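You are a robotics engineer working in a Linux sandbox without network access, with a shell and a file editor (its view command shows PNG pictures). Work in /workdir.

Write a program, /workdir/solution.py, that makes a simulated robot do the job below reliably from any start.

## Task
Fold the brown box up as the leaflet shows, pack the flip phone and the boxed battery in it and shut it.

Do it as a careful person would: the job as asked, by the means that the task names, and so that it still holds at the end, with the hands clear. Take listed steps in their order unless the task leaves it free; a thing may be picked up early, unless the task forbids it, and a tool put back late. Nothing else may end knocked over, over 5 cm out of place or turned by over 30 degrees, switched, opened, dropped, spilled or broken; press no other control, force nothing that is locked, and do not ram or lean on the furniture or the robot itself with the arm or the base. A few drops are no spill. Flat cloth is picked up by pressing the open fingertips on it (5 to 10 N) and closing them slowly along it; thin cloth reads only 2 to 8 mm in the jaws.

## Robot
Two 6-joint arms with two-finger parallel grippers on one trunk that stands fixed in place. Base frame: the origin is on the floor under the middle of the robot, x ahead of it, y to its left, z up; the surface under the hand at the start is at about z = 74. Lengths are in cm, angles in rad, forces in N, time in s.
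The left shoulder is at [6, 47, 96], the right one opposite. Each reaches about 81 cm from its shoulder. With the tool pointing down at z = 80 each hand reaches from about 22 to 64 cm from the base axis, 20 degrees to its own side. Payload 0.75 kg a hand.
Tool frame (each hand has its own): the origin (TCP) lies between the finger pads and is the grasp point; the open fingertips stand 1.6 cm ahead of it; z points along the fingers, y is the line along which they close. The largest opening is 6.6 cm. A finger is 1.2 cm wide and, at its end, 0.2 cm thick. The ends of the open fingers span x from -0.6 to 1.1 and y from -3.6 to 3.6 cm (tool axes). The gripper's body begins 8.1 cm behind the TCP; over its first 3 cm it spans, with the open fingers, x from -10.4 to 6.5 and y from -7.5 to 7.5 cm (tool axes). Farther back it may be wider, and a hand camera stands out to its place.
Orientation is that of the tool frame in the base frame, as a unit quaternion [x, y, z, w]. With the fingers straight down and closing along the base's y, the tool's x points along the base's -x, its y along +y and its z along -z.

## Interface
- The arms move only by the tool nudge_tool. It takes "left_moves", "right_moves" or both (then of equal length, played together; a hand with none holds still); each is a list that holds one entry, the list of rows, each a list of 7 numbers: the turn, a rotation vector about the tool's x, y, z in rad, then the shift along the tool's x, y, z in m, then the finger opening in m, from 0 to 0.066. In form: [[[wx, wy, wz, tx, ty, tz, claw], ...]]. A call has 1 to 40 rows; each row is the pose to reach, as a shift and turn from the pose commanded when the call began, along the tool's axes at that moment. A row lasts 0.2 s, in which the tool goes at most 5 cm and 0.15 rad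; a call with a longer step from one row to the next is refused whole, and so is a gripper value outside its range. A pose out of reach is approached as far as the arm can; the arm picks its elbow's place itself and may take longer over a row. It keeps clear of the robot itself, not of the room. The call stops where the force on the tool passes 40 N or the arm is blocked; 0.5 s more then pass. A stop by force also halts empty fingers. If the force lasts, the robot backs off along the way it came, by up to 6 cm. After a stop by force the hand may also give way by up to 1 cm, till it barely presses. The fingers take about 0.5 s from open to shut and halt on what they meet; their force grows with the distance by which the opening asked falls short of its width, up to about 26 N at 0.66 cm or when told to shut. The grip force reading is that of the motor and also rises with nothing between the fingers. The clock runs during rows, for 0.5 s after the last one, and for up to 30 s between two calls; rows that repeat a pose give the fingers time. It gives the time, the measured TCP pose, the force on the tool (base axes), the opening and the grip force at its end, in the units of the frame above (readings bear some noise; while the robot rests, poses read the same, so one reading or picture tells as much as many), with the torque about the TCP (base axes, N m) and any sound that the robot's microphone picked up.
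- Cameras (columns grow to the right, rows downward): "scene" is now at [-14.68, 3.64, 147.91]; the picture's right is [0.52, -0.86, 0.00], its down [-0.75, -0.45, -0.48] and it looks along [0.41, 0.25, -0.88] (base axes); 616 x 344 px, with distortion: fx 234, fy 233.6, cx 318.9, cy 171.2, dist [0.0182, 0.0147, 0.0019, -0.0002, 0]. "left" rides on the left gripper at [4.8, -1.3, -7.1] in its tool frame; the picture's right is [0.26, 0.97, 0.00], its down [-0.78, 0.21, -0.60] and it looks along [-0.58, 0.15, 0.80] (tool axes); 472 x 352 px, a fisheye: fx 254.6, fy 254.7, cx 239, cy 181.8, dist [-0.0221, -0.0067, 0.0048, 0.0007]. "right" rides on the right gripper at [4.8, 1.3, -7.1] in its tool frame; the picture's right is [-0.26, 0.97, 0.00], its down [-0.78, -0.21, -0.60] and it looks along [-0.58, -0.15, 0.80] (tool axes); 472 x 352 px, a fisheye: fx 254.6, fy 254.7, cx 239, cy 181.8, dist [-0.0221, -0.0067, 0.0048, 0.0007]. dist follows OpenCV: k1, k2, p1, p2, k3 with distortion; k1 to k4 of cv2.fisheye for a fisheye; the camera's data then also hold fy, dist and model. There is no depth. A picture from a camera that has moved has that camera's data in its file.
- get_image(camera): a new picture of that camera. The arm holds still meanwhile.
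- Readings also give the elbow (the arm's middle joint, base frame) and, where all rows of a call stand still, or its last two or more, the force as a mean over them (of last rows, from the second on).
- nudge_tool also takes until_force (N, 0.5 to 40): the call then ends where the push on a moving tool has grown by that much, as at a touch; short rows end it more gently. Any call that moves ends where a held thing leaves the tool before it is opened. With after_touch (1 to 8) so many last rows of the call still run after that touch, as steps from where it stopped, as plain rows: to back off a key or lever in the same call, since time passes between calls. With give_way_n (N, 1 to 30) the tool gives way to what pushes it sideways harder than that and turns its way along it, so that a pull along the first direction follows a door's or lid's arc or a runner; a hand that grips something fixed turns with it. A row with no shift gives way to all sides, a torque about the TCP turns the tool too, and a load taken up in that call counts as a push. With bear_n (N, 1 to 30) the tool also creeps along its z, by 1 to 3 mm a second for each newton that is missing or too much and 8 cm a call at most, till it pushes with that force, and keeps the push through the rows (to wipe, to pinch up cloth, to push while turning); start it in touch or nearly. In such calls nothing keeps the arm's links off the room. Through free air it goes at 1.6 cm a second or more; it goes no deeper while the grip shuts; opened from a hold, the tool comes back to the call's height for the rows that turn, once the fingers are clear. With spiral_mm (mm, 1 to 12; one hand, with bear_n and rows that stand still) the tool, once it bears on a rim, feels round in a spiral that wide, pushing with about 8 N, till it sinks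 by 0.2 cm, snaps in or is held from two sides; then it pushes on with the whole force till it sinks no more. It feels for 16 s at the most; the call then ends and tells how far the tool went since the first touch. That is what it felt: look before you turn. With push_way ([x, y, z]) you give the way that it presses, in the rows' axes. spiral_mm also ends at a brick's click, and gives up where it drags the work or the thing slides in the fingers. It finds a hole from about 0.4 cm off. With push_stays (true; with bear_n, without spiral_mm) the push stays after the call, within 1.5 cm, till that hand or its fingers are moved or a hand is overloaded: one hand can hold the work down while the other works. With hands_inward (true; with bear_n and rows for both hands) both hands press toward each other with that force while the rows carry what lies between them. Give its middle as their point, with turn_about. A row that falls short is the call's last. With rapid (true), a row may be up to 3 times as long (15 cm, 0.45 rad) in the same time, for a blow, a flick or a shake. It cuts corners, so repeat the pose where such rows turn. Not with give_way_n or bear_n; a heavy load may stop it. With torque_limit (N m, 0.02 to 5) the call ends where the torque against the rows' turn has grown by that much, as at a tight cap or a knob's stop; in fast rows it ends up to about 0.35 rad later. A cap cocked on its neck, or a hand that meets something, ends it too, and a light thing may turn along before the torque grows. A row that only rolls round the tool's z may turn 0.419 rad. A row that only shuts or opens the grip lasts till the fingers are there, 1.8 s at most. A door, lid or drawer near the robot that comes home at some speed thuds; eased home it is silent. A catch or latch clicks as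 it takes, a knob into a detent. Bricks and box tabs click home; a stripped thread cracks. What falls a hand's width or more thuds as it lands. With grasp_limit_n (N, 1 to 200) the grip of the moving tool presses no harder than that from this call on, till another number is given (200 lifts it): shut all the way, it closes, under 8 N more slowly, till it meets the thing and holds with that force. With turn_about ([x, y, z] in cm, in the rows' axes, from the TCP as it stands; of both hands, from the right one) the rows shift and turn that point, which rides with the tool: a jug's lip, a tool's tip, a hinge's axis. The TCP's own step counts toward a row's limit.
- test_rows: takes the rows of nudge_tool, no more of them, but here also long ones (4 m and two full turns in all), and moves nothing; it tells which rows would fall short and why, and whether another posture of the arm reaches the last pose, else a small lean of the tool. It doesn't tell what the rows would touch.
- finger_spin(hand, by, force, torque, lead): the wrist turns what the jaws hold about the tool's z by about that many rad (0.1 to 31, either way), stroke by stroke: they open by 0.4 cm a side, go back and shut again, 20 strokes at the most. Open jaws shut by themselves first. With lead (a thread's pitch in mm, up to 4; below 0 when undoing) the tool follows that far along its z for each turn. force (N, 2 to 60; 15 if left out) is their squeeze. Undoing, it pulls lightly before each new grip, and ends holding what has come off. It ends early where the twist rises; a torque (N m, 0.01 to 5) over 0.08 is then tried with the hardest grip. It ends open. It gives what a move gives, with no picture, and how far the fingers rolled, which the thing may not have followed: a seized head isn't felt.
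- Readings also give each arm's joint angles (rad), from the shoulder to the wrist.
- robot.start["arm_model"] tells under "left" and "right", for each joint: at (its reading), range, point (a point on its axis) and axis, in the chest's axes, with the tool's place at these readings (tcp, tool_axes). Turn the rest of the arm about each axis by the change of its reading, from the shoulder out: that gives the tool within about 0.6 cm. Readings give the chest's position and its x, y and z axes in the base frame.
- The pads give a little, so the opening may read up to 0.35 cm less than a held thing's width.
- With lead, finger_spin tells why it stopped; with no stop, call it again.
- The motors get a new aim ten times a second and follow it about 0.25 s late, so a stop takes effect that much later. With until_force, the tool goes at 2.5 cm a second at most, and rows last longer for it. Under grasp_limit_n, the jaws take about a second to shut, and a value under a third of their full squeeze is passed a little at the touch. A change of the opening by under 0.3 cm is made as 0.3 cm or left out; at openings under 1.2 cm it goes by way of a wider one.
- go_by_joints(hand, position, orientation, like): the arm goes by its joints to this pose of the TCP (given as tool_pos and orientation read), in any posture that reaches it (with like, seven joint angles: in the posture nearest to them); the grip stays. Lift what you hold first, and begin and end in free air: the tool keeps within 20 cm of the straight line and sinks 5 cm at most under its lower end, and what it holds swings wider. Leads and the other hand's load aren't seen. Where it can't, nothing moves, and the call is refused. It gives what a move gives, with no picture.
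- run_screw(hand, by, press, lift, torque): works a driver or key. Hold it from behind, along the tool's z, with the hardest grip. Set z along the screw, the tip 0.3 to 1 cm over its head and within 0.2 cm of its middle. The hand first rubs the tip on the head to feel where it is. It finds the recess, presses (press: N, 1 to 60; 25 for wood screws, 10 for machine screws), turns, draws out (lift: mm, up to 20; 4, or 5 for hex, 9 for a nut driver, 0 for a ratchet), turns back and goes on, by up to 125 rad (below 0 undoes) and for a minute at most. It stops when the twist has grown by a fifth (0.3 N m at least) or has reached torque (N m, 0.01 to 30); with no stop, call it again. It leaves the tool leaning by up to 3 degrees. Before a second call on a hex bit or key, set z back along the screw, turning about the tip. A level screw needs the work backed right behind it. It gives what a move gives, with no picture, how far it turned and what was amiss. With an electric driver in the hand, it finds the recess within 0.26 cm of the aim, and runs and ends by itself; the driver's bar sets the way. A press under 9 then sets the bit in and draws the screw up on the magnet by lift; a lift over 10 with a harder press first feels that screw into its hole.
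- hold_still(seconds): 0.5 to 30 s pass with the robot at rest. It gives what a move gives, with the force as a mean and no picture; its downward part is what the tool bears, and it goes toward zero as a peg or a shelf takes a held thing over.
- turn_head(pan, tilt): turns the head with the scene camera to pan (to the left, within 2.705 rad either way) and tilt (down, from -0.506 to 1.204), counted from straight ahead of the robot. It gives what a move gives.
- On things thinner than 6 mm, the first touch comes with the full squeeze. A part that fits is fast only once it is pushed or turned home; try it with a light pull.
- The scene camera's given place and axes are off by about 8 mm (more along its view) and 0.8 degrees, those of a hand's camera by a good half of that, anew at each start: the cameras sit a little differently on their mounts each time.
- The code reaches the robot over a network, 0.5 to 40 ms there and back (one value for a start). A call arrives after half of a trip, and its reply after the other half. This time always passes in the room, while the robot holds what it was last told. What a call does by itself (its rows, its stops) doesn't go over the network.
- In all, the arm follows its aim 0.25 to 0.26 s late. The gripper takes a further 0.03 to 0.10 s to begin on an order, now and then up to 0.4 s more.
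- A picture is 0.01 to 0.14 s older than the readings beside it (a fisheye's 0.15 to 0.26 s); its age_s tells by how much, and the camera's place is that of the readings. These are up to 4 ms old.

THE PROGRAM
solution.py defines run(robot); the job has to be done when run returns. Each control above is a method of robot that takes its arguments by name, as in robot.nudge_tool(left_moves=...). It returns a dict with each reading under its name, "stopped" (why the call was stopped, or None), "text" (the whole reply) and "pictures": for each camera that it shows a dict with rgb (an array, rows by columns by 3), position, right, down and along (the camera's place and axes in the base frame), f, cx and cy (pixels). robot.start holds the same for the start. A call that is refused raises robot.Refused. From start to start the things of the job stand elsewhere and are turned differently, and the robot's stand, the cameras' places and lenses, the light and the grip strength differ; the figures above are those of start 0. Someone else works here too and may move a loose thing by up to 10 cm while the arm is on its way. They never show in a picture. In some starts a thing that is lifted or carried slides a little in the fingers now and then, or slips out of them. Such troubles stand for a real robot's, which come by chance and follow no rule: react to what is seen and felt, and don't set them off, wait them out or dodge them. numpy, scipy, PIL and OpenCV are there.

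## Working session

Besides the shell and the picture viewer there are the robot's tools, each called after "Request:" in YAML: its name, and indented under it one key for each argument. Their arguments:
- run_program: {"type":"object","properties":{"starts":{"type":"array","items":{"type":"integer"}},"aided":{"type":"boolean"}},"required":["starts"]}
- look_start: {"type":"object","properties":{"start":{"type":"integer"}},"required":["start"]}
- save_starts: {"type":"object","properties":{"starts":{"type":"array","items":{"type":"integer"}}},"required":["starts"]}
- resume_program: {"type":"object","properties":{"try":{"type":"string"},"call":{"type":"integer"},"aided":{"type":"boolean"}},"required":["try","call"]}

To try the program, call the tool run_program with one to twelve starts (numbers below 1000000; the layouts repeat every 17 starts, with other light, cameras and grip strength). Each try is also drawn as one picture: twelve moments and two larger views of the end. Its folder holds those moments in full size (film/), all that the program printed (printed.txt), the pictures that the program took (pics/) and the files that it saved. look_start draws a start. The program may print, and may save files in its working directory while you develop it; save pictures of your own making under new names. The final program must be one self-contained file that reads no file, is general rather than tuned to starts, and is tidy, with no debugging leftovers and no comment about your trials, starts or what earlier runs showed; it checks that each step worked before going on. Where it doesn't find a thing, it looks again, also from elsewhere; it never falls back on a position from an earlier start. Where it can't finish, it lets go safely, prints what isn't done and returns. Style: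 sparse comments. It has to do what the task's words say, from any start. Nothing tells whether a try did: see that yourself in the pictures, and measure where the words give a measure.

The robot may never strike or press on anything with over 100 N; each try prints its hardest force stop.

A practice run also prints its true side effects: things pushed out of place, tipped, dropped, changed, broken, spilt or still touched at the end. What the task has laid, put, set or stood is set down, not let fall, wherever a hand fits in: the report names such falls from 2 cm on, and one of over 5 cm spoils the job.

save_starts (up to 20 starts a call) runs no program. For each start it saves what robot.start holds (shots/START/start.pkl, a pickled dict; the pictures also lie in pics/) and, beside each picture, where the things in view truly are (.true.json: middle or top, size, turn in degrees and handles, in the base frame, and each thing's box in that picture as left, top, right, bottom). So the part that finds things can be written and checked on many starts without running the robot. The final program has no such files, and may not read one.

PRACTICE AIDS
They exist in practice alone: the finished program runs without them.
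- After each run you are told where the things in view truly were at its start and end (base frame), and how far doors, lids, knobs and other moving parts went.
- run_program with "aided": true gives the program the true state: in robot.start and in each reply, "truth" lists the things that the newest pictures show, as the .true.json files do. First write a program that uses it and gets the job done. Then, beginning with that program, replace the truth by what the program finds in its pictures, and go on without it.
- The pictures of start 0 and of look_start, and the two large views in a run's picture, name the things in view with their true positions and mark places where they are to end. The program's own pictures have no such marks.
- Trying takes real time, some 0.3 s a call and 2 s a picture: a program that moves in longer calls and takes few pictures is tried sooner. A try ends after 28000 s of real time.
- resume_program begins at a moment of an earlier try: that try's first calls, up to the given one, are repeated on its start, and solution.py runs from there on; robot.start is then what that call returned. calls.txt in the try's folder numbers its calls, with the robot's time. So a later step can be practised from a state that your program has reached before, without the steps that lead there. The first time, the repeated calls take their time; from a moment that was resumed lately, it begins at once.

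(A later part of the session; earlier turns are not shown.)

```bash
        right.path([self.on_flap(*now, 1.5)])
        right.settle()
        right.path([self.on_flap(*now)], step=0.5, touch=True)
        for back, lid, flap, push, counter in ((86, 67, 85, (3, 2), 2), (84, 70, 104, (7, 3), 6),
                                               (84, 76, 102, (7, 3), 6), (85, 82, 97, (7, 3), 6)):
            self.rig.drive({right: [self.on_flap(back, lid, flap, 0, push)],
                            left: [self.on_lid(lid_point(back, lid - 1, 5.5), 52 + 0.8 * (lid - 64),
                                               OPEN - 0.02 * (lid - 64), (counter, 1))]}, step=0.4, hold=1)
        self.rig.drive({right: [aim(right.p - self.U * u + UP * z, right.R) for u, z in ((1.5, 0.5), (3, 2))],
                        left: [self.on_lid(lid_point(87, 82, 5.5), 66, 6.3, (0, 5))]}, step=0.6, touch=True)
        for force in 8, 16:
            left.path([self.on_lid(lid_point(88, 92, 5.6), 75, 6.4, (0, force))], step=0.4, hold=1)
        self.rig.wait(10)
        left.path([self.on_lid(lid_point(88, 92, 5.6) + (0.3 * z, z), 75, OPEN) for z in (0, 1, 6)], step=0.5,
                  touch=True, hold=2)
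        self.expect('back wall', 88, 2.5)
        self.expect('lid', 85, 14)
        self.expect('lid flap', 86, 2)
        self.disturb(0.4)
        self.rig.wait(4)
        self.look(left, right)

    def shut(self):
        self.hold_hem()
        for _ in range(3):
            if self.angle('back wall') < 17:
                self.lift_lid()
        self.swing_lid()
        self.tuck_flap()
        if self.angle('back wall', 'lid') < 174:
            raise Trouble('the lid does not stay shut')

    # ---- the whole

    def withdraw(self):
        for hand in self.right, self.left:
            hand.sync()
            if lowest(hand.p, hand.R, hand.gap) < self.safe_height():
                hand.path([aim(gap=min(OPEN, hand.width() + 1.2))], hold=2, touch=True)
                hand.shift(UP * 2, UP * 8)
        self.held = None
        self.park(self.right, self.left)

    def steps(self):
        return (('finding the box', self.survey), ('clearing the table', self.clear_table),
                ('folding the sides', self.fold_sides), ('folding the ears', self.fold_ears),
                ('folding the front wall', self.fold_front), ('folding the wings and the flap', self.fold_lid_flaps),
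                ('packing', self.pack_things), ('shutting the lid', self.shut))

    def attempt(self, step):
        for tries_left in range(3, -1, -1):
            try:
                return step()
            except Trouble as trouble:
                if not tries_left:
                    raise Failure(str(trouble))
                self.recover()

    def recover(self):
        self.withdraw()
        self.disturb(1.5)
        self.look()


def run(robot):
    job = Job(robot)
    steps = job.steps()
    for done, (_, step) in enumerate(steps):
        try:
            job.attempt(step)
        except (Failure, Trouble) as reason:
            print(f'Not done: {", ".join(name for name, _ in steps[done:])} ({reason}).')
            break
    job.withdraw()
E
cd /workdir; cat > dev/hooks.py <<'E'


# ======== dev hooks
import sys,os,pickle,base64,traceback,zlib
np.set_printoptions(precision=2,suppress=True,linewidth=200)
OUT=open('out.txt','w'); LOOKS=[]; MARKS={}; ST=dict(n=0,T=[],job=None,ang={},pose=None)
def log(*a): print(*a,file=OUT,flush=True)
def abbr(n): return ''.join(w[0] if w!='wing' else 'W' for w in n.split())
def take_truth(r):
    if r.get('truth'):
        ST['T']=r['truth']; ST['fresh']=set()
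        for t in r['truth']:
            if t['name']=='brown box': ST['pose']=np.r_[t['centre'][:2],t['yaw']+90]; ST['tilt']=t['tilt']; ST['fresh'].add('pose')
            elif 'now' in t and t['name'].startswith('brown box'): ST['ang'][t['name'][10:]]=t['now']; ST['fresh'].add(t['name'][10:])
class Proxy:
    def __init__(s,robot): s.r=robot; s.start=robot.start; s.Refused=robot.Refused
    def __getattr__(s,name):
        def f(**kw):
            old=dict(ST['ang']); r=getattr(s.r,name)(**kw); ST['n']+=1; take_truth(r)
            extra=[l for l in r['text'].split('\n') if l.strip() and not l.startswith(('t:','left_','right_','chest','head pan','left joints','right joints','stops so far'))]
            if extra and name!='get_image': log('   ! #%d'%ST['n'],' | '.join(extra)[:200])
            return r
        return f
def where(): return '/'.join('%s:%d'%(f.name,f.lineno) for f in traceback.extract_stack() if 'solution' in f.filename and f.name not in('run','attempt','path','drive','drive_','where','<module>','track_','look','look_','shift','view','locate_','<lambda>'))[-46:]
_drive=Rig.drive; SHOWN={}
def drive_(s,paths,*a,**k):
    try: return _drive(s,paths,*a,**k)
    finally:
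        job=ST['job']; ch=' '.join('%s=%.0f'%(abbr(n),v) for n,v in ST['ang'].items() if abs(v-SHOWN.get(n,0))>1.5); SHOWN.update({n:v for n,v in ST['ang'].items() if abs(v-SHOWN.get(n,0))>1.5})
        if ST['pose'] is not None and (abs(ST['pose']-SHOWN.get('pose',0))>[.15,.15,1.5]).any(): SHOWN['pose']=ST['pose']; ch+=' box%s'%ST['pose']
        if ST.get('tilt'): ch+=' TILT%d'%ST['tilt']
        for h in paths: log('#%d'%ST['n'],where(),h.side[0],job.local(h.at(h.tip)).round(1),'e',((h.at(h.tip)-h.p-h.R@h.tip)@job.axes).round(1),'g%.2f'%h.width(),'F',np.round(s.reading[h.side+'_contact_force']),ch)
Rig.drive=drive_
def pack_view(v):
    p={k:x for k,x in v.picture.items() if k!='rgb'}; p['png']=cv2.imencode('.png',v.picture['rgb'])[1]
    return dict(pic=p,side=v.hand and v.hand.side,way=v.way.copy() if v.hand else None,read={k:x for k,x in ST['job'].rig.reading.items() if k not in('pictures','text','truth')})
_track=Job.track; _fit=Tracker.fit
def fit_(s,views):
    r=_fit(s,views); ST['fit']=r; return r
Tracker.fit=fit_
def track_(s,views):
    tr=s.tracker; rec=dict(n=ST['n'],where=where(),views=[pack_view(v) for v in views],x=tr.x.copy(),P=tr.P.copy(),fl=dict(tr.finger_looks),places={t.name:tuple(p) for t,p in s.places.items()},ang=dict(ST['ang']),pose=ST['pose'],fresh=set(ST.get('fresh',())),T=ST['T'])
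    ok=_track(s,views); x=ST['fit'][0]; rec['post']=x; LOOKS.append(rec); msg=''
    if ST['pose'] is not None:
        msg='dpose %s'%(np.r_[x[:2],np.degrees(x[2])]-ST['pose']).round(1)
        for n,v in ST['ang'].items():
            i=tr.index(n); e=np.degrees(x[i])-v
            if n in ST['fresh'] and (abs(e)>2.5 or rec['P'][i,i]>rad(3)**2): msg+=' %s=%.0f(%+.1f)'%(abbr(n),v,e)
            if FIX and n in ST['fresh'] and abs(e)>FIX: tr.assume(i,rad(v),rad(1)); msg+='FIXED'
    else: msg='pose %s '%s.pose().round(1)+' '.join('%s=%.0f'%(abbr(n),np.degrees(x[tr.index(n)])) for n in tr.blank.names[1:] if rec['P'][tr.index(n),tr.index(n)]>rad(2)**2)
    log('LOOK%d #%d'%(len(LOOKS)-1,ST['n']),where(),'ok' if ok else 'FAILED',np.array(ST['fit'][2]),msg)
    if not ok and FIX and 'pose' in ST['fresh']:
        tr.assume(np.arange(3),np.r_[ST['pose'][:2],rad(ST['pose'][2])],np.r_[.2,.2,rad(.7)]); _track(s,views); log('   refit',np.array(ST['fit'][2])); return True
    return ok
Job.track=track_
_loc=locate_finely; SIGHTS=[]
def locate_(tracker,view,thing,*a):
    r=_loc(tracker,view,thing,*a); t=[t for t in ST['T'] if t['name']==thing.name]; msg=''
    if t: msg='err %s %.0f'%(r[0].p+UP*thing.height/2-t[0]['centre'],wrap(r[0].heading-t[0]['yaw']-90*(thing is BATTERY)))
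    SIGHTS.append(dict(n=ST['n'],view=pack_view(view),x=tracker.x.copy(),thing=thing.name,args=a,t=t,r=(tuple(r[0]),r[1])))
    log('SIGHT%d #%d'%(len(SIGHTS)-1,ST['n']),where(),thing.name,r[0].p.round(1),r[0].heading,'%.2f'%r[1],msg); return r
locate_finely=locate_
def mark(job,name):
    log('MARK',name,ST['n'],'t=%.0f'%job.rig.reading['t'])
    MARKS[name]=zlib.compress(pickle.dumps(dict(n=ST['n'],x=job.tracker.x,P=job.tracker.P,lj=job.tracker.last_joints,fl=job.tracker.finger_looks,casts=job.casts,places={t.name:tuple(p) for t,p in job.places.items()},ang=ST['ang'],pose=ST['pose'],
        extra={k:v for k,v in job.__dict__.items() if isinstance(v,(int,float,bool,str))},clicks=job.rig.clicks,read={k:v for k,v in job.rig.reading.items() if k not in('pictures','text','truth','arm_model')},
        hands={h.side:dict({k:v for k,v in h.__dict__.items() if k not in('rig','chain')},chain=h.chain.__dict__) for h in(job.left,job.right)})))
def marked(name):
    f=getattr(Job,name)
    def g(s,*a,**k):
        key=name+''.join('_'+(abbr(x) if isinstance(x,str) else x.name[0] if isinstance(x,Thing) else '') for x in a[:2] if isinstance(x,(str,Thing))); i=0
        while key+'.%d'%i in MARKS: i+=1
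        mark(s,key+'.%d'%i); return f(s,*a,**k)
    g.__name__='where'; g.__code__=g.__code__.replace(co_name='where'); setattr(Job,name,g)
for name in 'survey clear_table fold_sides fold_ears fold_ear fold_front raise_front_wall roll_hem seat_hem fold_lid_flaps fold pack_things pack shut swing_lid tuck_flap'.split():
    if hasattr(Job,name): marked(name)
_recover=Job.recover
def recover_(s):
    log('TROUBLE #%d'%ST['n'],sys.exc_info()[1],[f'{f.name}:{f.lineno}' for f in traceback.extract_tb(sys.exc_info()[2])][1:7]); ST['troubles']=ST.get('troubles',0)+1
    if ST['troubles']>MAXTROUBLE: raise SystemExit
    return _recover(s)
Job.recover=recover_
_init=Job.__init__
def init_(s,robot):
    take_truth(robot.start)
    if not SAVED: _init(s,Proxy(robot)); ST['job']=s; return
    m=pickle.loads(zlib.decompress(base64.b64decode(SAVED))); P=Proxy(robot); P.start=dict(robot.start,pictures={})
    ci=Chain.__init__; Chain.__init__=lambda c,start,side: c.__dict__.update(m['hands'][side]['chain']); _init(s,P); Chain.__init__=ci
    for h in(s.left,s.right): h.__dict__.update({k:v for k,v in m['hands'][h.side].items() if k!='chain'})
    tr=s.tracker; tr.x,tr.P,tr.last_joints,tr.finger_looks=m['x'],m['P'],m['lj'],m['fl']; s.casts=m['casts']; s.__dict__.update(m['extra']); s.rig.clicks=m['clicks']
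    s.places={t:Place(*m['places'][t.name]) for t in(PHONE,BATTERY) if t.name in m['places']}; ST.update(n=m['n'],job=s,ang=m['ang'],pose=m['pose']); take_truth(robot.start)
Job.__init__=init_
_steps=Job.steps
Job.steps=lambda s: PLAN(s,_steps(s))
_run=run
def run(robot):
    try: _run(robot)
    except SystemExit: log('GAVE UP')
    except Exception: log('CRASH',traceback.format_exc()); raise
    finally:
        job=ST['job']; log('END t=%.0f'%job.rig.reading['t'],{abbr(k):round(v) for k,v in ST['ang'].items()})
        pickle.dump(dict(looks=LOOKS,sights=SIGHTS,casts=job.casts,chains={h.side:h.chain.__dict__ for h in(job.left,job.right)}),open('looks.pkl','wb')); pickle.dump(MARKS,open('marks.pkl','wb'))
E
cat > dev/build.py <<'E'
# build.py [clean] | [fix=N] [trouble=N] [from=RUN:MARK] [plan='expr with s, steps']
import sys,glob,pickle,base64,zlib,py_compile
A=dict(a.split('=',1) if '=' in a else (a,1) for a in sys.argv[1:])
src=''.join(open(f).read() for f in sorted(glob.glob('/workdir/src/?_*.py')))
if 'clean' not in A:
    saved=None
    if 'from' in A:
        run,mk=A['from'].split(':'); run=sorted(glob.glob(f'/workdir/runs/{run}*'))[0]; b=pickle.load(open(run+'/marks.pkl','rb'))[mk]; saved=base64.b64encode(b)
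        print(run.split('/')[-1],'call',pickle.loads(zlib.decompress(b))['n'])
    src+=open('/workdir/dev/hooks.py').read()+f"FIX={A.get('fix',0)}; MAXTROUBLE={A.get('trouble',99)}; PLAN=lambda s,steps: {A.get('plan','steps')}\nSAVED={saved!r}\n"
    if 'extra' in A: src+=open(A['extra']).read()
open('/workdir/solution.py','w').write(src); compile(src,'solution.py','exec')
E
python3 dev/build.py fix=8 trouble=2; wc -l src/*.py
cat > /tmp/t.py <<'E'
exec(open('/workdir/dev/lib.py').read()); exec(open('/workdir/src/c_things.py').read())
for n in range(17):
    S=start(n); T=truth0(n); tr=Tracker(); rig=Rig(Dummy(S)); o=[]
    for th in(PHONE,BATTERY):
        for cam in('scene',th.hand):
            c=S['pictures'][cam]; v=View(c,table_cast(c['rgb']),getattr(rig,cam,None)); t0=time.time()
            p,s=locate_finely(tr,v,th,(41,15),(42,88),TABLE); t=T[th.name]
            o.append('%5.1f %5.1f %4.0f s%.2f'%(*(p.p[:2]-t['centre'][:2]),wrap(p.heading-t['yaw']-90*(th is BATTERY)),s))
    print(n,' | '.join(o),'%.2f'%(time.time()-t0))
E
python3 /tmp/t.py
```

```text
  327 src/a_motion.py
  441 src/b_vision.py
   58 src/c_things.py
  760 src/d_job.py
 1586 total
0   0.5  -2.3   -1 s0.57 |  -0.2  -0.8   -1 s0.83 |   0.8  -1.6   -2 s0.58 |   0.5  -1.3    0 s0.88 0.06
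1   1.7   1.0   15 s0.60 |   0.9  -1.6    1 s0.81 |   2.2  -0.0    3 s0.57 |   1.1   0.2    5 s0.88 0.06
2  -0.9  -0.2   -5 s0.70 |  12.0 -34.5   67 s0.33 |  -1.0  -0.5   -1 s0.58 |  -1.2  -1.8   -1 s0.83 0.06
3  -0.5   0.5   -3 s0.63 |  -2.0   2.6   -3 s0.68 |  -0.8   1.2   -1 s0.72 |   1.0  -0.9    5 s0.78 0.06
4  -1.6  -1.0  -18 s0.53 |  -0.9   0.6   -8 s0.80 |  -1.5   0.3   -2 s0.60 |   0.9   0.9    0 s0.72 0.06
5  -0.5   0.6    8 s0.62 |  -1.5  -2.2    2 s0.70 |   0.4   0.4    1 s0.58 |   1.7  -0.5    1 s0.76 0.06
6   0.1   1.5   -1 s0.64 |   0.3   0.3    3 s0.79 |   0.3   1.6    2 s0.67 |  -1.7  -0.4   -2 s0.79 0.06
7   1.1   2.0   -1 s0.67 |   1.5   0.4   -5 s0.79 |  -0.0   0.6   -1 s0.53 |   1.2  -0.3    1 s0.75 0.06
8   1.4  -0.5  -12 s0.69 |  -0.6   1.0   -2 s0.84 |   1.1  -1.1    2 s0.37 |  -1.6   0.6   -4 s0.65 0.07
9   0.5  -0.1   -1 s0.64 |  -0.6   1.6    1 s0.81 |   0.8   0.3   -3 s0.51 |   0.4  -1.0   -3 s0.79 0.07
10   1.8   1.7   22 s0.63 |   0.6  -0.7    4 s0.83 |   2.0   1.0   -2 s0.55 | -16.8 -16.0   40 s0.21 0.06
11  -1.3   1.0    2 s0.45 |  -0.9   1.3    2 s0.80 |  -0.6   1.3    0 s0.56 |   1.1   0.4   -2 s0.87 0.06
12  -0.2   1.4   -1 s0.51 |   0.6   2.2    1 s0.80 |   1.0   0.8    0 s0.38 |  -1.0   0.9    2 s0.76 0.08
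13   1.0  -0.7    3 s0.56 |  -2.0   1.3    5 s0.76 |   0.7  -0.4   -3 s0.58 |  -8.6 -23.8   63 s0.22 0.06
14   0.1  -1.4  -16 s0.56 |   0.6   2.8   -4 s0.76 |  -0.6  -1.4   -1 s0.42 | -21.1 -18.1   95 s0.00 0.06
15  -0.0   0.0   -6 s0.64 |  -0.4   1.5    0 s0.81 |   0.1  -0.0    2 s0.55 |   0.8  -1.4    0 s0.85 0.06
16   0.3   1.9   13 s0.68 |  -1.0  -0.4    3 s0.78 |   1.0   1.2    2 s0.70 |  -0.7  -0.7    2 s0.24 0.07
```

```bash
cd /workdir && ls && wc -l src/*.py dev/*.py && cat src/a_motion.py
```

```text
dev
pics
runs
shots
solution.py
src
start0
   327 src/a_motion.py
   441 src/b_vision.py
    58 src/c_things.py
   760 src/d_job.py
     1 dev/_saved.py
   161 dev/base.py
   132 dev/base_old.py
    12 dev/build.py
    31 dev/cam.py
    15 dev/e10.py
    22 dev/e11.py
    29 dev/e12.py
     8 dev/e13.py
    11 dev/e14.py
     7 dev/e15.py
     5 dev/e16.py
    12 dev/e17.py
    11 dev/e18.py
    18 dev/e19.py
    23 dev/e2.py
    22 dev/e20.py
     8 dev/e21.py
    26 dev/e22.py
    13 dev/e23.py
     9 dev/e24.py
    28 dev/e3.py
    24 dev/e4.py
    24 dev/e5.py
    17 dev/e6.py
    18 dev/e7.py
    25 dev/e8.py
    10 dev/e9.py
    28 dev/fit1.py
    16 dev/fit2.py
    37 dev/fit3.py
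    44 dev/flat.py
    14 dev/fr.py
    16 dev/fr2.py
    19 dev/g1.py
    12 dev/g2.py
     8 dev/g3.py
    49 dev/g4.py
    81 dev/geo0.py
   102 dev/hooks.py
    33 dev/kin.py
    14 dev/lib.py
    44 dev/mock.py
     3 dev/off.py
    53 dev/p1.py
   222 dev/p2.py
    11 dev/saved.py
    16 dev/sheet.py
    17 dev/t_cal.py
    38 dev/t_cal2.py
     9 dev/x2.py
  3194 total
"""Fold the brown mailer box, pack the flip phone and the boxed battery, and shut it.

Lengths are in cm and angles in degrees, except joint angles and rotation vectors.
The box frame has u toward the lid, v to the left of that and z up from the table.
"""
import re
from collections import namedtuple

import cv2
import numpy as np
from scipy.optimize import minimize
from scipy.spatial.transform import Rotation

TABLE = 74.0
UP = np.array([0.0, 0.0, 1.0])
ZERO = np.zeros(3)
rad = np.radians
norm = np.linalg.norm


class Trouble(Exception):
    """A step went wrong and may be tried again."""


class Failure(Exception):
    """The job cannot be finished."""


# ---------------------------------------------------------------- geometry

def sin(a):
    return np.sin(rad(a))


def cos(a):
    return np.cos(rad(a))


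def wrap(a):
    return (a + 180) % 360 - 180


def unit(v):
    return np.asarray(v, float) / norm(v, axis=-1, keepdims=True)


def heading(a):
    return np.array([cos(a), sin(a), 0.0])


def rot(w):
    a = np.sqrt(w[0] * w[0] + w[1] * w[1] + w[2] * w[2])
    if a < 1e-12:
        return np.eye(3)
    K = np.array([[0, -w[2], w[1]], [w[2], 0, -w[0]], [-w[1], w[0], 0]]) / a
    return np.eye(3) + np.sin(a) * K + (1 - np.cos(a)) * K @ K


def turn(axis, degrees):
    return rot(np.asarray(axis) * rad(degrees))


def rotvec(R):
    if np.trace(R) < 2.9:
        return Rotation.from_matrix(R).as_rotvec()
    return np.array([R[2, 1] - R[1, 2], R[0, 2] - R[2, 0], R[1, 0] - R[0, 1]]) * (9 - np.trace(R)) / 12


def ortho(R):
    u, _, vt = np.linalg.svd(R)
    return u @ vt


def frame(z, y):
    z = unit(z)
    y = unit(y - z * (y @ z))
    return np.column_stack([np.cross(y, z), y, z])


def slanted(way, elevation, roll=0):
    """Tool pointing along a level way and down by the elevation; at roll 0 the jaws are level."""
    return frame(way * cos(elevation) - UP * sin(elevation), np.cross(UP, way)) @ turn(UP, roll)


# ---------------------------------------------------------------- arms

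JOINTS = [0, 1, 3, 4, 5, 6]
STIFFNESS = np.array([43, 265, 227, 10, 37, 10.4]) * 100
FRICTION = rad([0.25, 0.56, 0.52, 0.13, 0.15, 0.25])
OPEN = 6.6
TIP = np.array([0.25, 0.0, 1.6])

Aim = namedtuple('Aim', 'p R gap push tip')


def aim(p=None, R=None, gap=None, push=ZERO, tip=ZERO):
    """The tool point `tip` at p, pushing with a force; what is left out stays as it is."""
    return Aim(None if p is None else p - R @ tip, R, gap, np.asarray(push, float), tip)


def fingertip(side, gap):
    return TIP + [0, side * gap / 2, 0]


def lowest(p, R, gap):
    return min((p + R @ fingertip(side, gap))[2] for side in (-1, 1)) - TABLE


class Chain:
    def __init__(self, start, side):
        model, chest = start['arm_model'][side], np.array(start['chest position'])
        self.at = np.array(model['at'])[JOINTS]
        self.range = np.array(model['range'])[JOINTS]
        self.points = np.array(model['point'])[JOINTS] + chest
        self.axes = unit(np.array(model['axis'])[JOINTS])
        self.tcp = np.array(model['tcp']) + chest
        self.R = ortho(np.array(model['tool_axes']).T)

    def forward(self, q):
        R, t = np.eye(3), ZERO
        points, axes = np.empty((6, 3)), np.empty((6, 3))
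        for i in range(6):
            points[i], axes[i] = R @ self.points[i] + t, R @ self.axes[i]
            step = rot(axes[i] * (q[i] - self.at[i]))
            R, t = step @ R, step @ (t - points[i]) + points[i]
        return R @ self.tcp + t, R @ self.R, points, axes

    def pose(self, q):
        return self.forward(q)[:2]

    def torques(self, q, point, force):
        points, axes = self.forward(q)[2:]
        return np.cross(axes, point - points) @ force

    def inverse(self, p, R, q, rounds=60):
        for _ in range(rounds):
            at, axes_at, points, axes = self.forward(q)
            error = np.r_[p - at, 20 * rotvec(R @ axes_at.T)]
            if norm(error) < 2e-3:
                break
            J = np.vstack([np.cross(axes, at - points).T, 20 * axes.T])
            step = np.linalg.solve(J.T @ J + 0.3 * np.eye(6), J.T @ error)
            q = np.clip(q + step * min(1, 0.3 / abs(step).max()), self.range[:, 0] + 0.03, self.range[:, 1] - 0.03)
        return q, norm(error)

    def posture(self, p, R, near):
        found = []
        for wrist in near[3:], (0, 1, 0), (0, 1, 2), (0, 1, -2), (1, 0.7, -2), (-1, 0.7, 2):
            q, error = self.inverse(p, R, np.r_[near[:3], wrist])
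            if error < 0.02:
                found.append((abs(q - near).sum() + 3 * (abs(q[3]) > 1.9) + 3 * (q[4] < 0), q))
        return min(found, key=lambda f: f[0])[1] if found else None


class Hand:
    """Aims are true poses; the command lies beyond them by sag, friction, backlash and the wanted push."""

    def __init__(self, rig, side):
        self.rig, self.side, self.chain = rig, side, Chain(rig.reading, side)
        self.offset, self.backlash, self.sag, self.way = np.zeros((4, 6))
        self.gap = float(np.clip(self.width(), 0, OPEN))
        self.sync()

    def width(self):
        return self.rig.reading[self.side + '_gripper_width']

    def read_pose(self):
        reading = self.rig.reading
        return (np.array(reading[self.side + '_tool_pos']),
                Rotation.from_quat(reading[self.side + '_orientation']).as_matrix())

    def read_joints(self):
        q = np.array(self.rig.reading[self.side + '_joint angles'])[JOINTS]
        return self.chain.inverse(*self.read_pose(), q, 3)[0]

    def joints(self):
        return self.read_joints() + self.offset - self.backlash * self.way

    def at(self, tip=ZERO):
        p, R = self.chain.pose(self.joints())
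        return p + R @ tip

    def sync(self):
        self.command, self.q = self.read_pose(), self.joints()
        self.p, self.R = self.chain.pose(self.q)
        self.load, self.push, self.tip = np.zeros(6), ZERO, ZERO

    def calibrate(self, offset, backlash):
        self.q = self.q + offset - self.offset - (backlash - self.backlash) * self.way
        self.offset, self.backlash = offset, backlash
        self.p, self.R = self.chain.pose(self.q)

    def path(self, aims, **options):
        self.rig.drive({self: aims}, **options)

    def shift(self, *steps, **options):
        self.path([aim(self.p + step, self.R) for step in steps], touch=True, **options)

    def settle(self):
        for _ in range(2):
            if norm(self.at() - self.p) < 0.15:
                break
            error = self.q - self.joints()
            large = abs(error) > rad(0.1)
            self.sag = self.sag + np.where(large & (error * self.way > 0), 0.6 * error, 0)
            self.way = np.where(large, np.sign(error), self.way)
            self.path([aim()])

    def travel(self, goal, height=6.5, **options):
        """Go through free air with the fingertips at least so high over the table."""
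        if norm(self.p - goal.p) < 4 and norm(rotvec(self.R @ goal.R.T)) < 0.4:
            return self.path([goal], hold=1, **options)
        rise = height - lowest(self.p, self.R, self.gap)
        if rise > 0.3:
            self.shift(UP * rise, **options)
        above = max(0, height - lowest(goal.p, goal.R, goal.gap))
        end = self.chain.posture(goal.p + UP * above, goal.R, self.q)
        if end is None:
            raise Trouble(f'the {self.side} hand cannot reach {goal.p.round()}')
        aims = []
        for q in np.linspace(self.q, end, int(abs(end - self.q).max() / 0.1) + 2)[1:]:
            p, R = self.chain.pose(q)
            aims.append(aim(p + UP * max(0, height - lowest(p, R, goal.gap)), R, goal.gap))
        self.path(aims, step=4.0, swing=0.135, hold=1, **options)
        if above:
            self.path([goal], hold=1, **options)


class Rig:
    def __init__(self, robot):
        self.robot, self.reading, self.clicks = robot, robot.start, 0
        self.left, self.right = Hand(self, 'left'), Hand(self, 'right')

    def call(self, name, **arguments):
        try:
            self.reading = getattr(self.robot, name)(**arguments)
        except self.robot.Refused as refusal:
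            raise Trouble(f'{name} was refused: {refusal}')
        self.clicks += sum(line.count('click') for line in re.findall(r'heard:.*', self.reading['text']))

    def wait(self, seconds):
        self.call('hold_still', seconds=seconds)

    @staticmethod
    def interpolate(paths, step, swing):
        now = {hand: Aim(hand.p, hand.R, hand.gap, hand.push, hand.tip) for hand in paths}
        for k in range(max(map(len, paths.values()))):
            goal = {hand: Aim(*(old if new is None else new for new, old in zip(aims[min(k, len(aims) - 1)], now[hand])))
                    for hand, aims in paths.items()}
            count = max(1, *(int(np.ceil(max(norm(goal[h].p - a.p) / step, norm(rotvec(a.R.T @ goal[h].R)) / swing,
                                             norm(goal[h].push - a.push) / 8 - 1) - 1e-6)) for h, a in now.items()))
            for f in np.arange(1, count + 1) / count:
                row = {}
                for hand, a in now.items():
                    b = goal[hand]
                    R, tip = a.R @ rot(rotvec(a.R.T @ b.R) * f), a.tip + (b.tip - a.tip) * f
                    point = (a.p + a.R @ a.tip) * (1 - f) + (b.p + b.R @ b.tip) * f
                    gap = a.gap + (b.gap - a.gap) * f
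                    # narrow openings are asked for at once, as each change there goes by way of a wider one
                    gap = gap if gap > 1.3 else min(b.gap, 1.3)
                    row[hand] = Aim(point - R @ tip, R, gap, a.push + (b.push - a.push) * f, tip)
                yield row
            now = goal

    def plan(self, paths, step, swing):
        state = {hand: (hand.command, hand.q, hand.load, hand.way) for hand in paths}
        rows = []
        for aims in self.interpolate(paths, step, swing):
            before, count = dict(state), 1
            for hand, a in aims.items():
                last, q0, load0, way = state[hand]
                q, error = hand.chain.inverse(a.p, a.R, q0)
                if error > 0.15:
                    raise Trouble(f'the {hand.side} hand cannot reach {a.p.round()}')
                load = hand.chain.torques(q, a.p + a.R @ a.tip, a.push) / STIFFNESS
                way = np.clip(way + (q + load - q0 - load0) / rad(0.12), -1, 1)
                p, R = hand.chain.pose(q - hand.offset + hand.sag + (FRICTION + hand.backlash) * way + load)
                state[hand] = (p, R), q, load, way
                count = max(count, int(norm(p - last[0]) / 4.9) + 1, int(norm(rotvec(last[1].T @ R)) / 0.147) + 1)
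            for f in np.arange(1, count + 1) / count:
                rows.append({h: (self.between(before[h][0], state[h][0], f), aims[h], state[h][1:]) for h in aims})
        return rows

    @staticmethod
    def between(a, b, f):
        return a[0] + (b[0] - a[0]) * f, a[1] @ rot(rotvec(a[1].T @ b[1]) * f)

    def send(self, rows, options):
        moves = {}
        for hand in rows[0]:
            p0, R0 = hand.command
            moves[hand.side + '_moves'] = [[
                np.r_[rotvec(R0.T @ R), R0.T @ (p - p0) / 100, np.clip(a.gap, 0, OPEN) / 100].tolist()
                for (p, R), a, _ in (row[hand] for row in rows)]]
        self.call('nudge_tool', **moves, **options)
        for hand, (command, a, state) in rows[-1].items():
            hand.command = command
            hand.p, hand.R, hand.gap, hand.push, hand.tip = a
            hand.q, hand.load, hand.way = state

    def drive(self, paths, step=3.0, swing=0.12, hold=0, touch=False, carry=False, **options):
        """Play the aims of one or both hands. Free moves also learn how far the joints sag."""
        before = {hand: hand.joints() for hand in paths}
        rows = self.plan(paths, step, swing)
        rows += [rows[-1]] * hold
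        while rows:
            part, rows = rows[:40], rows[40:]
            self.send(part, options)
            why, text = self.reading['stopped'] or '', self.reading['text']
            if 'held thing left' in why and not carry:
                # a pinched flap that slides in the jaws is no reason to stop
                row = re.search(r'row (\d+)', text)
                rows = part[max(int(row[1]) - 2, 0) if row else -1:] + rows
                for hand in paths:
                    hand.command = hand.read_pose()
                rows.insert(0, {h: (self.between(h.command, r[0], 0.5), *r[1:]) for h, r in rows[0].items()})
            elif why or 'out of reach' in text:
                for hand in paths:
                    hand.sync()
                raise Trouble(why or 'a pose was out of reach')
        for hand in paths:
            if not touch and not hand.push.any():
                q = hand.joints()
                moved = ((q - before[hand]) * hand.way > rad(0.2)) & (abs(hand.way) > 0.9)
                hand.sag = np.clip(hand.sag + np.where(moved, 0.5 * (hand.q - q), 0), -0.06, 0.06)
```

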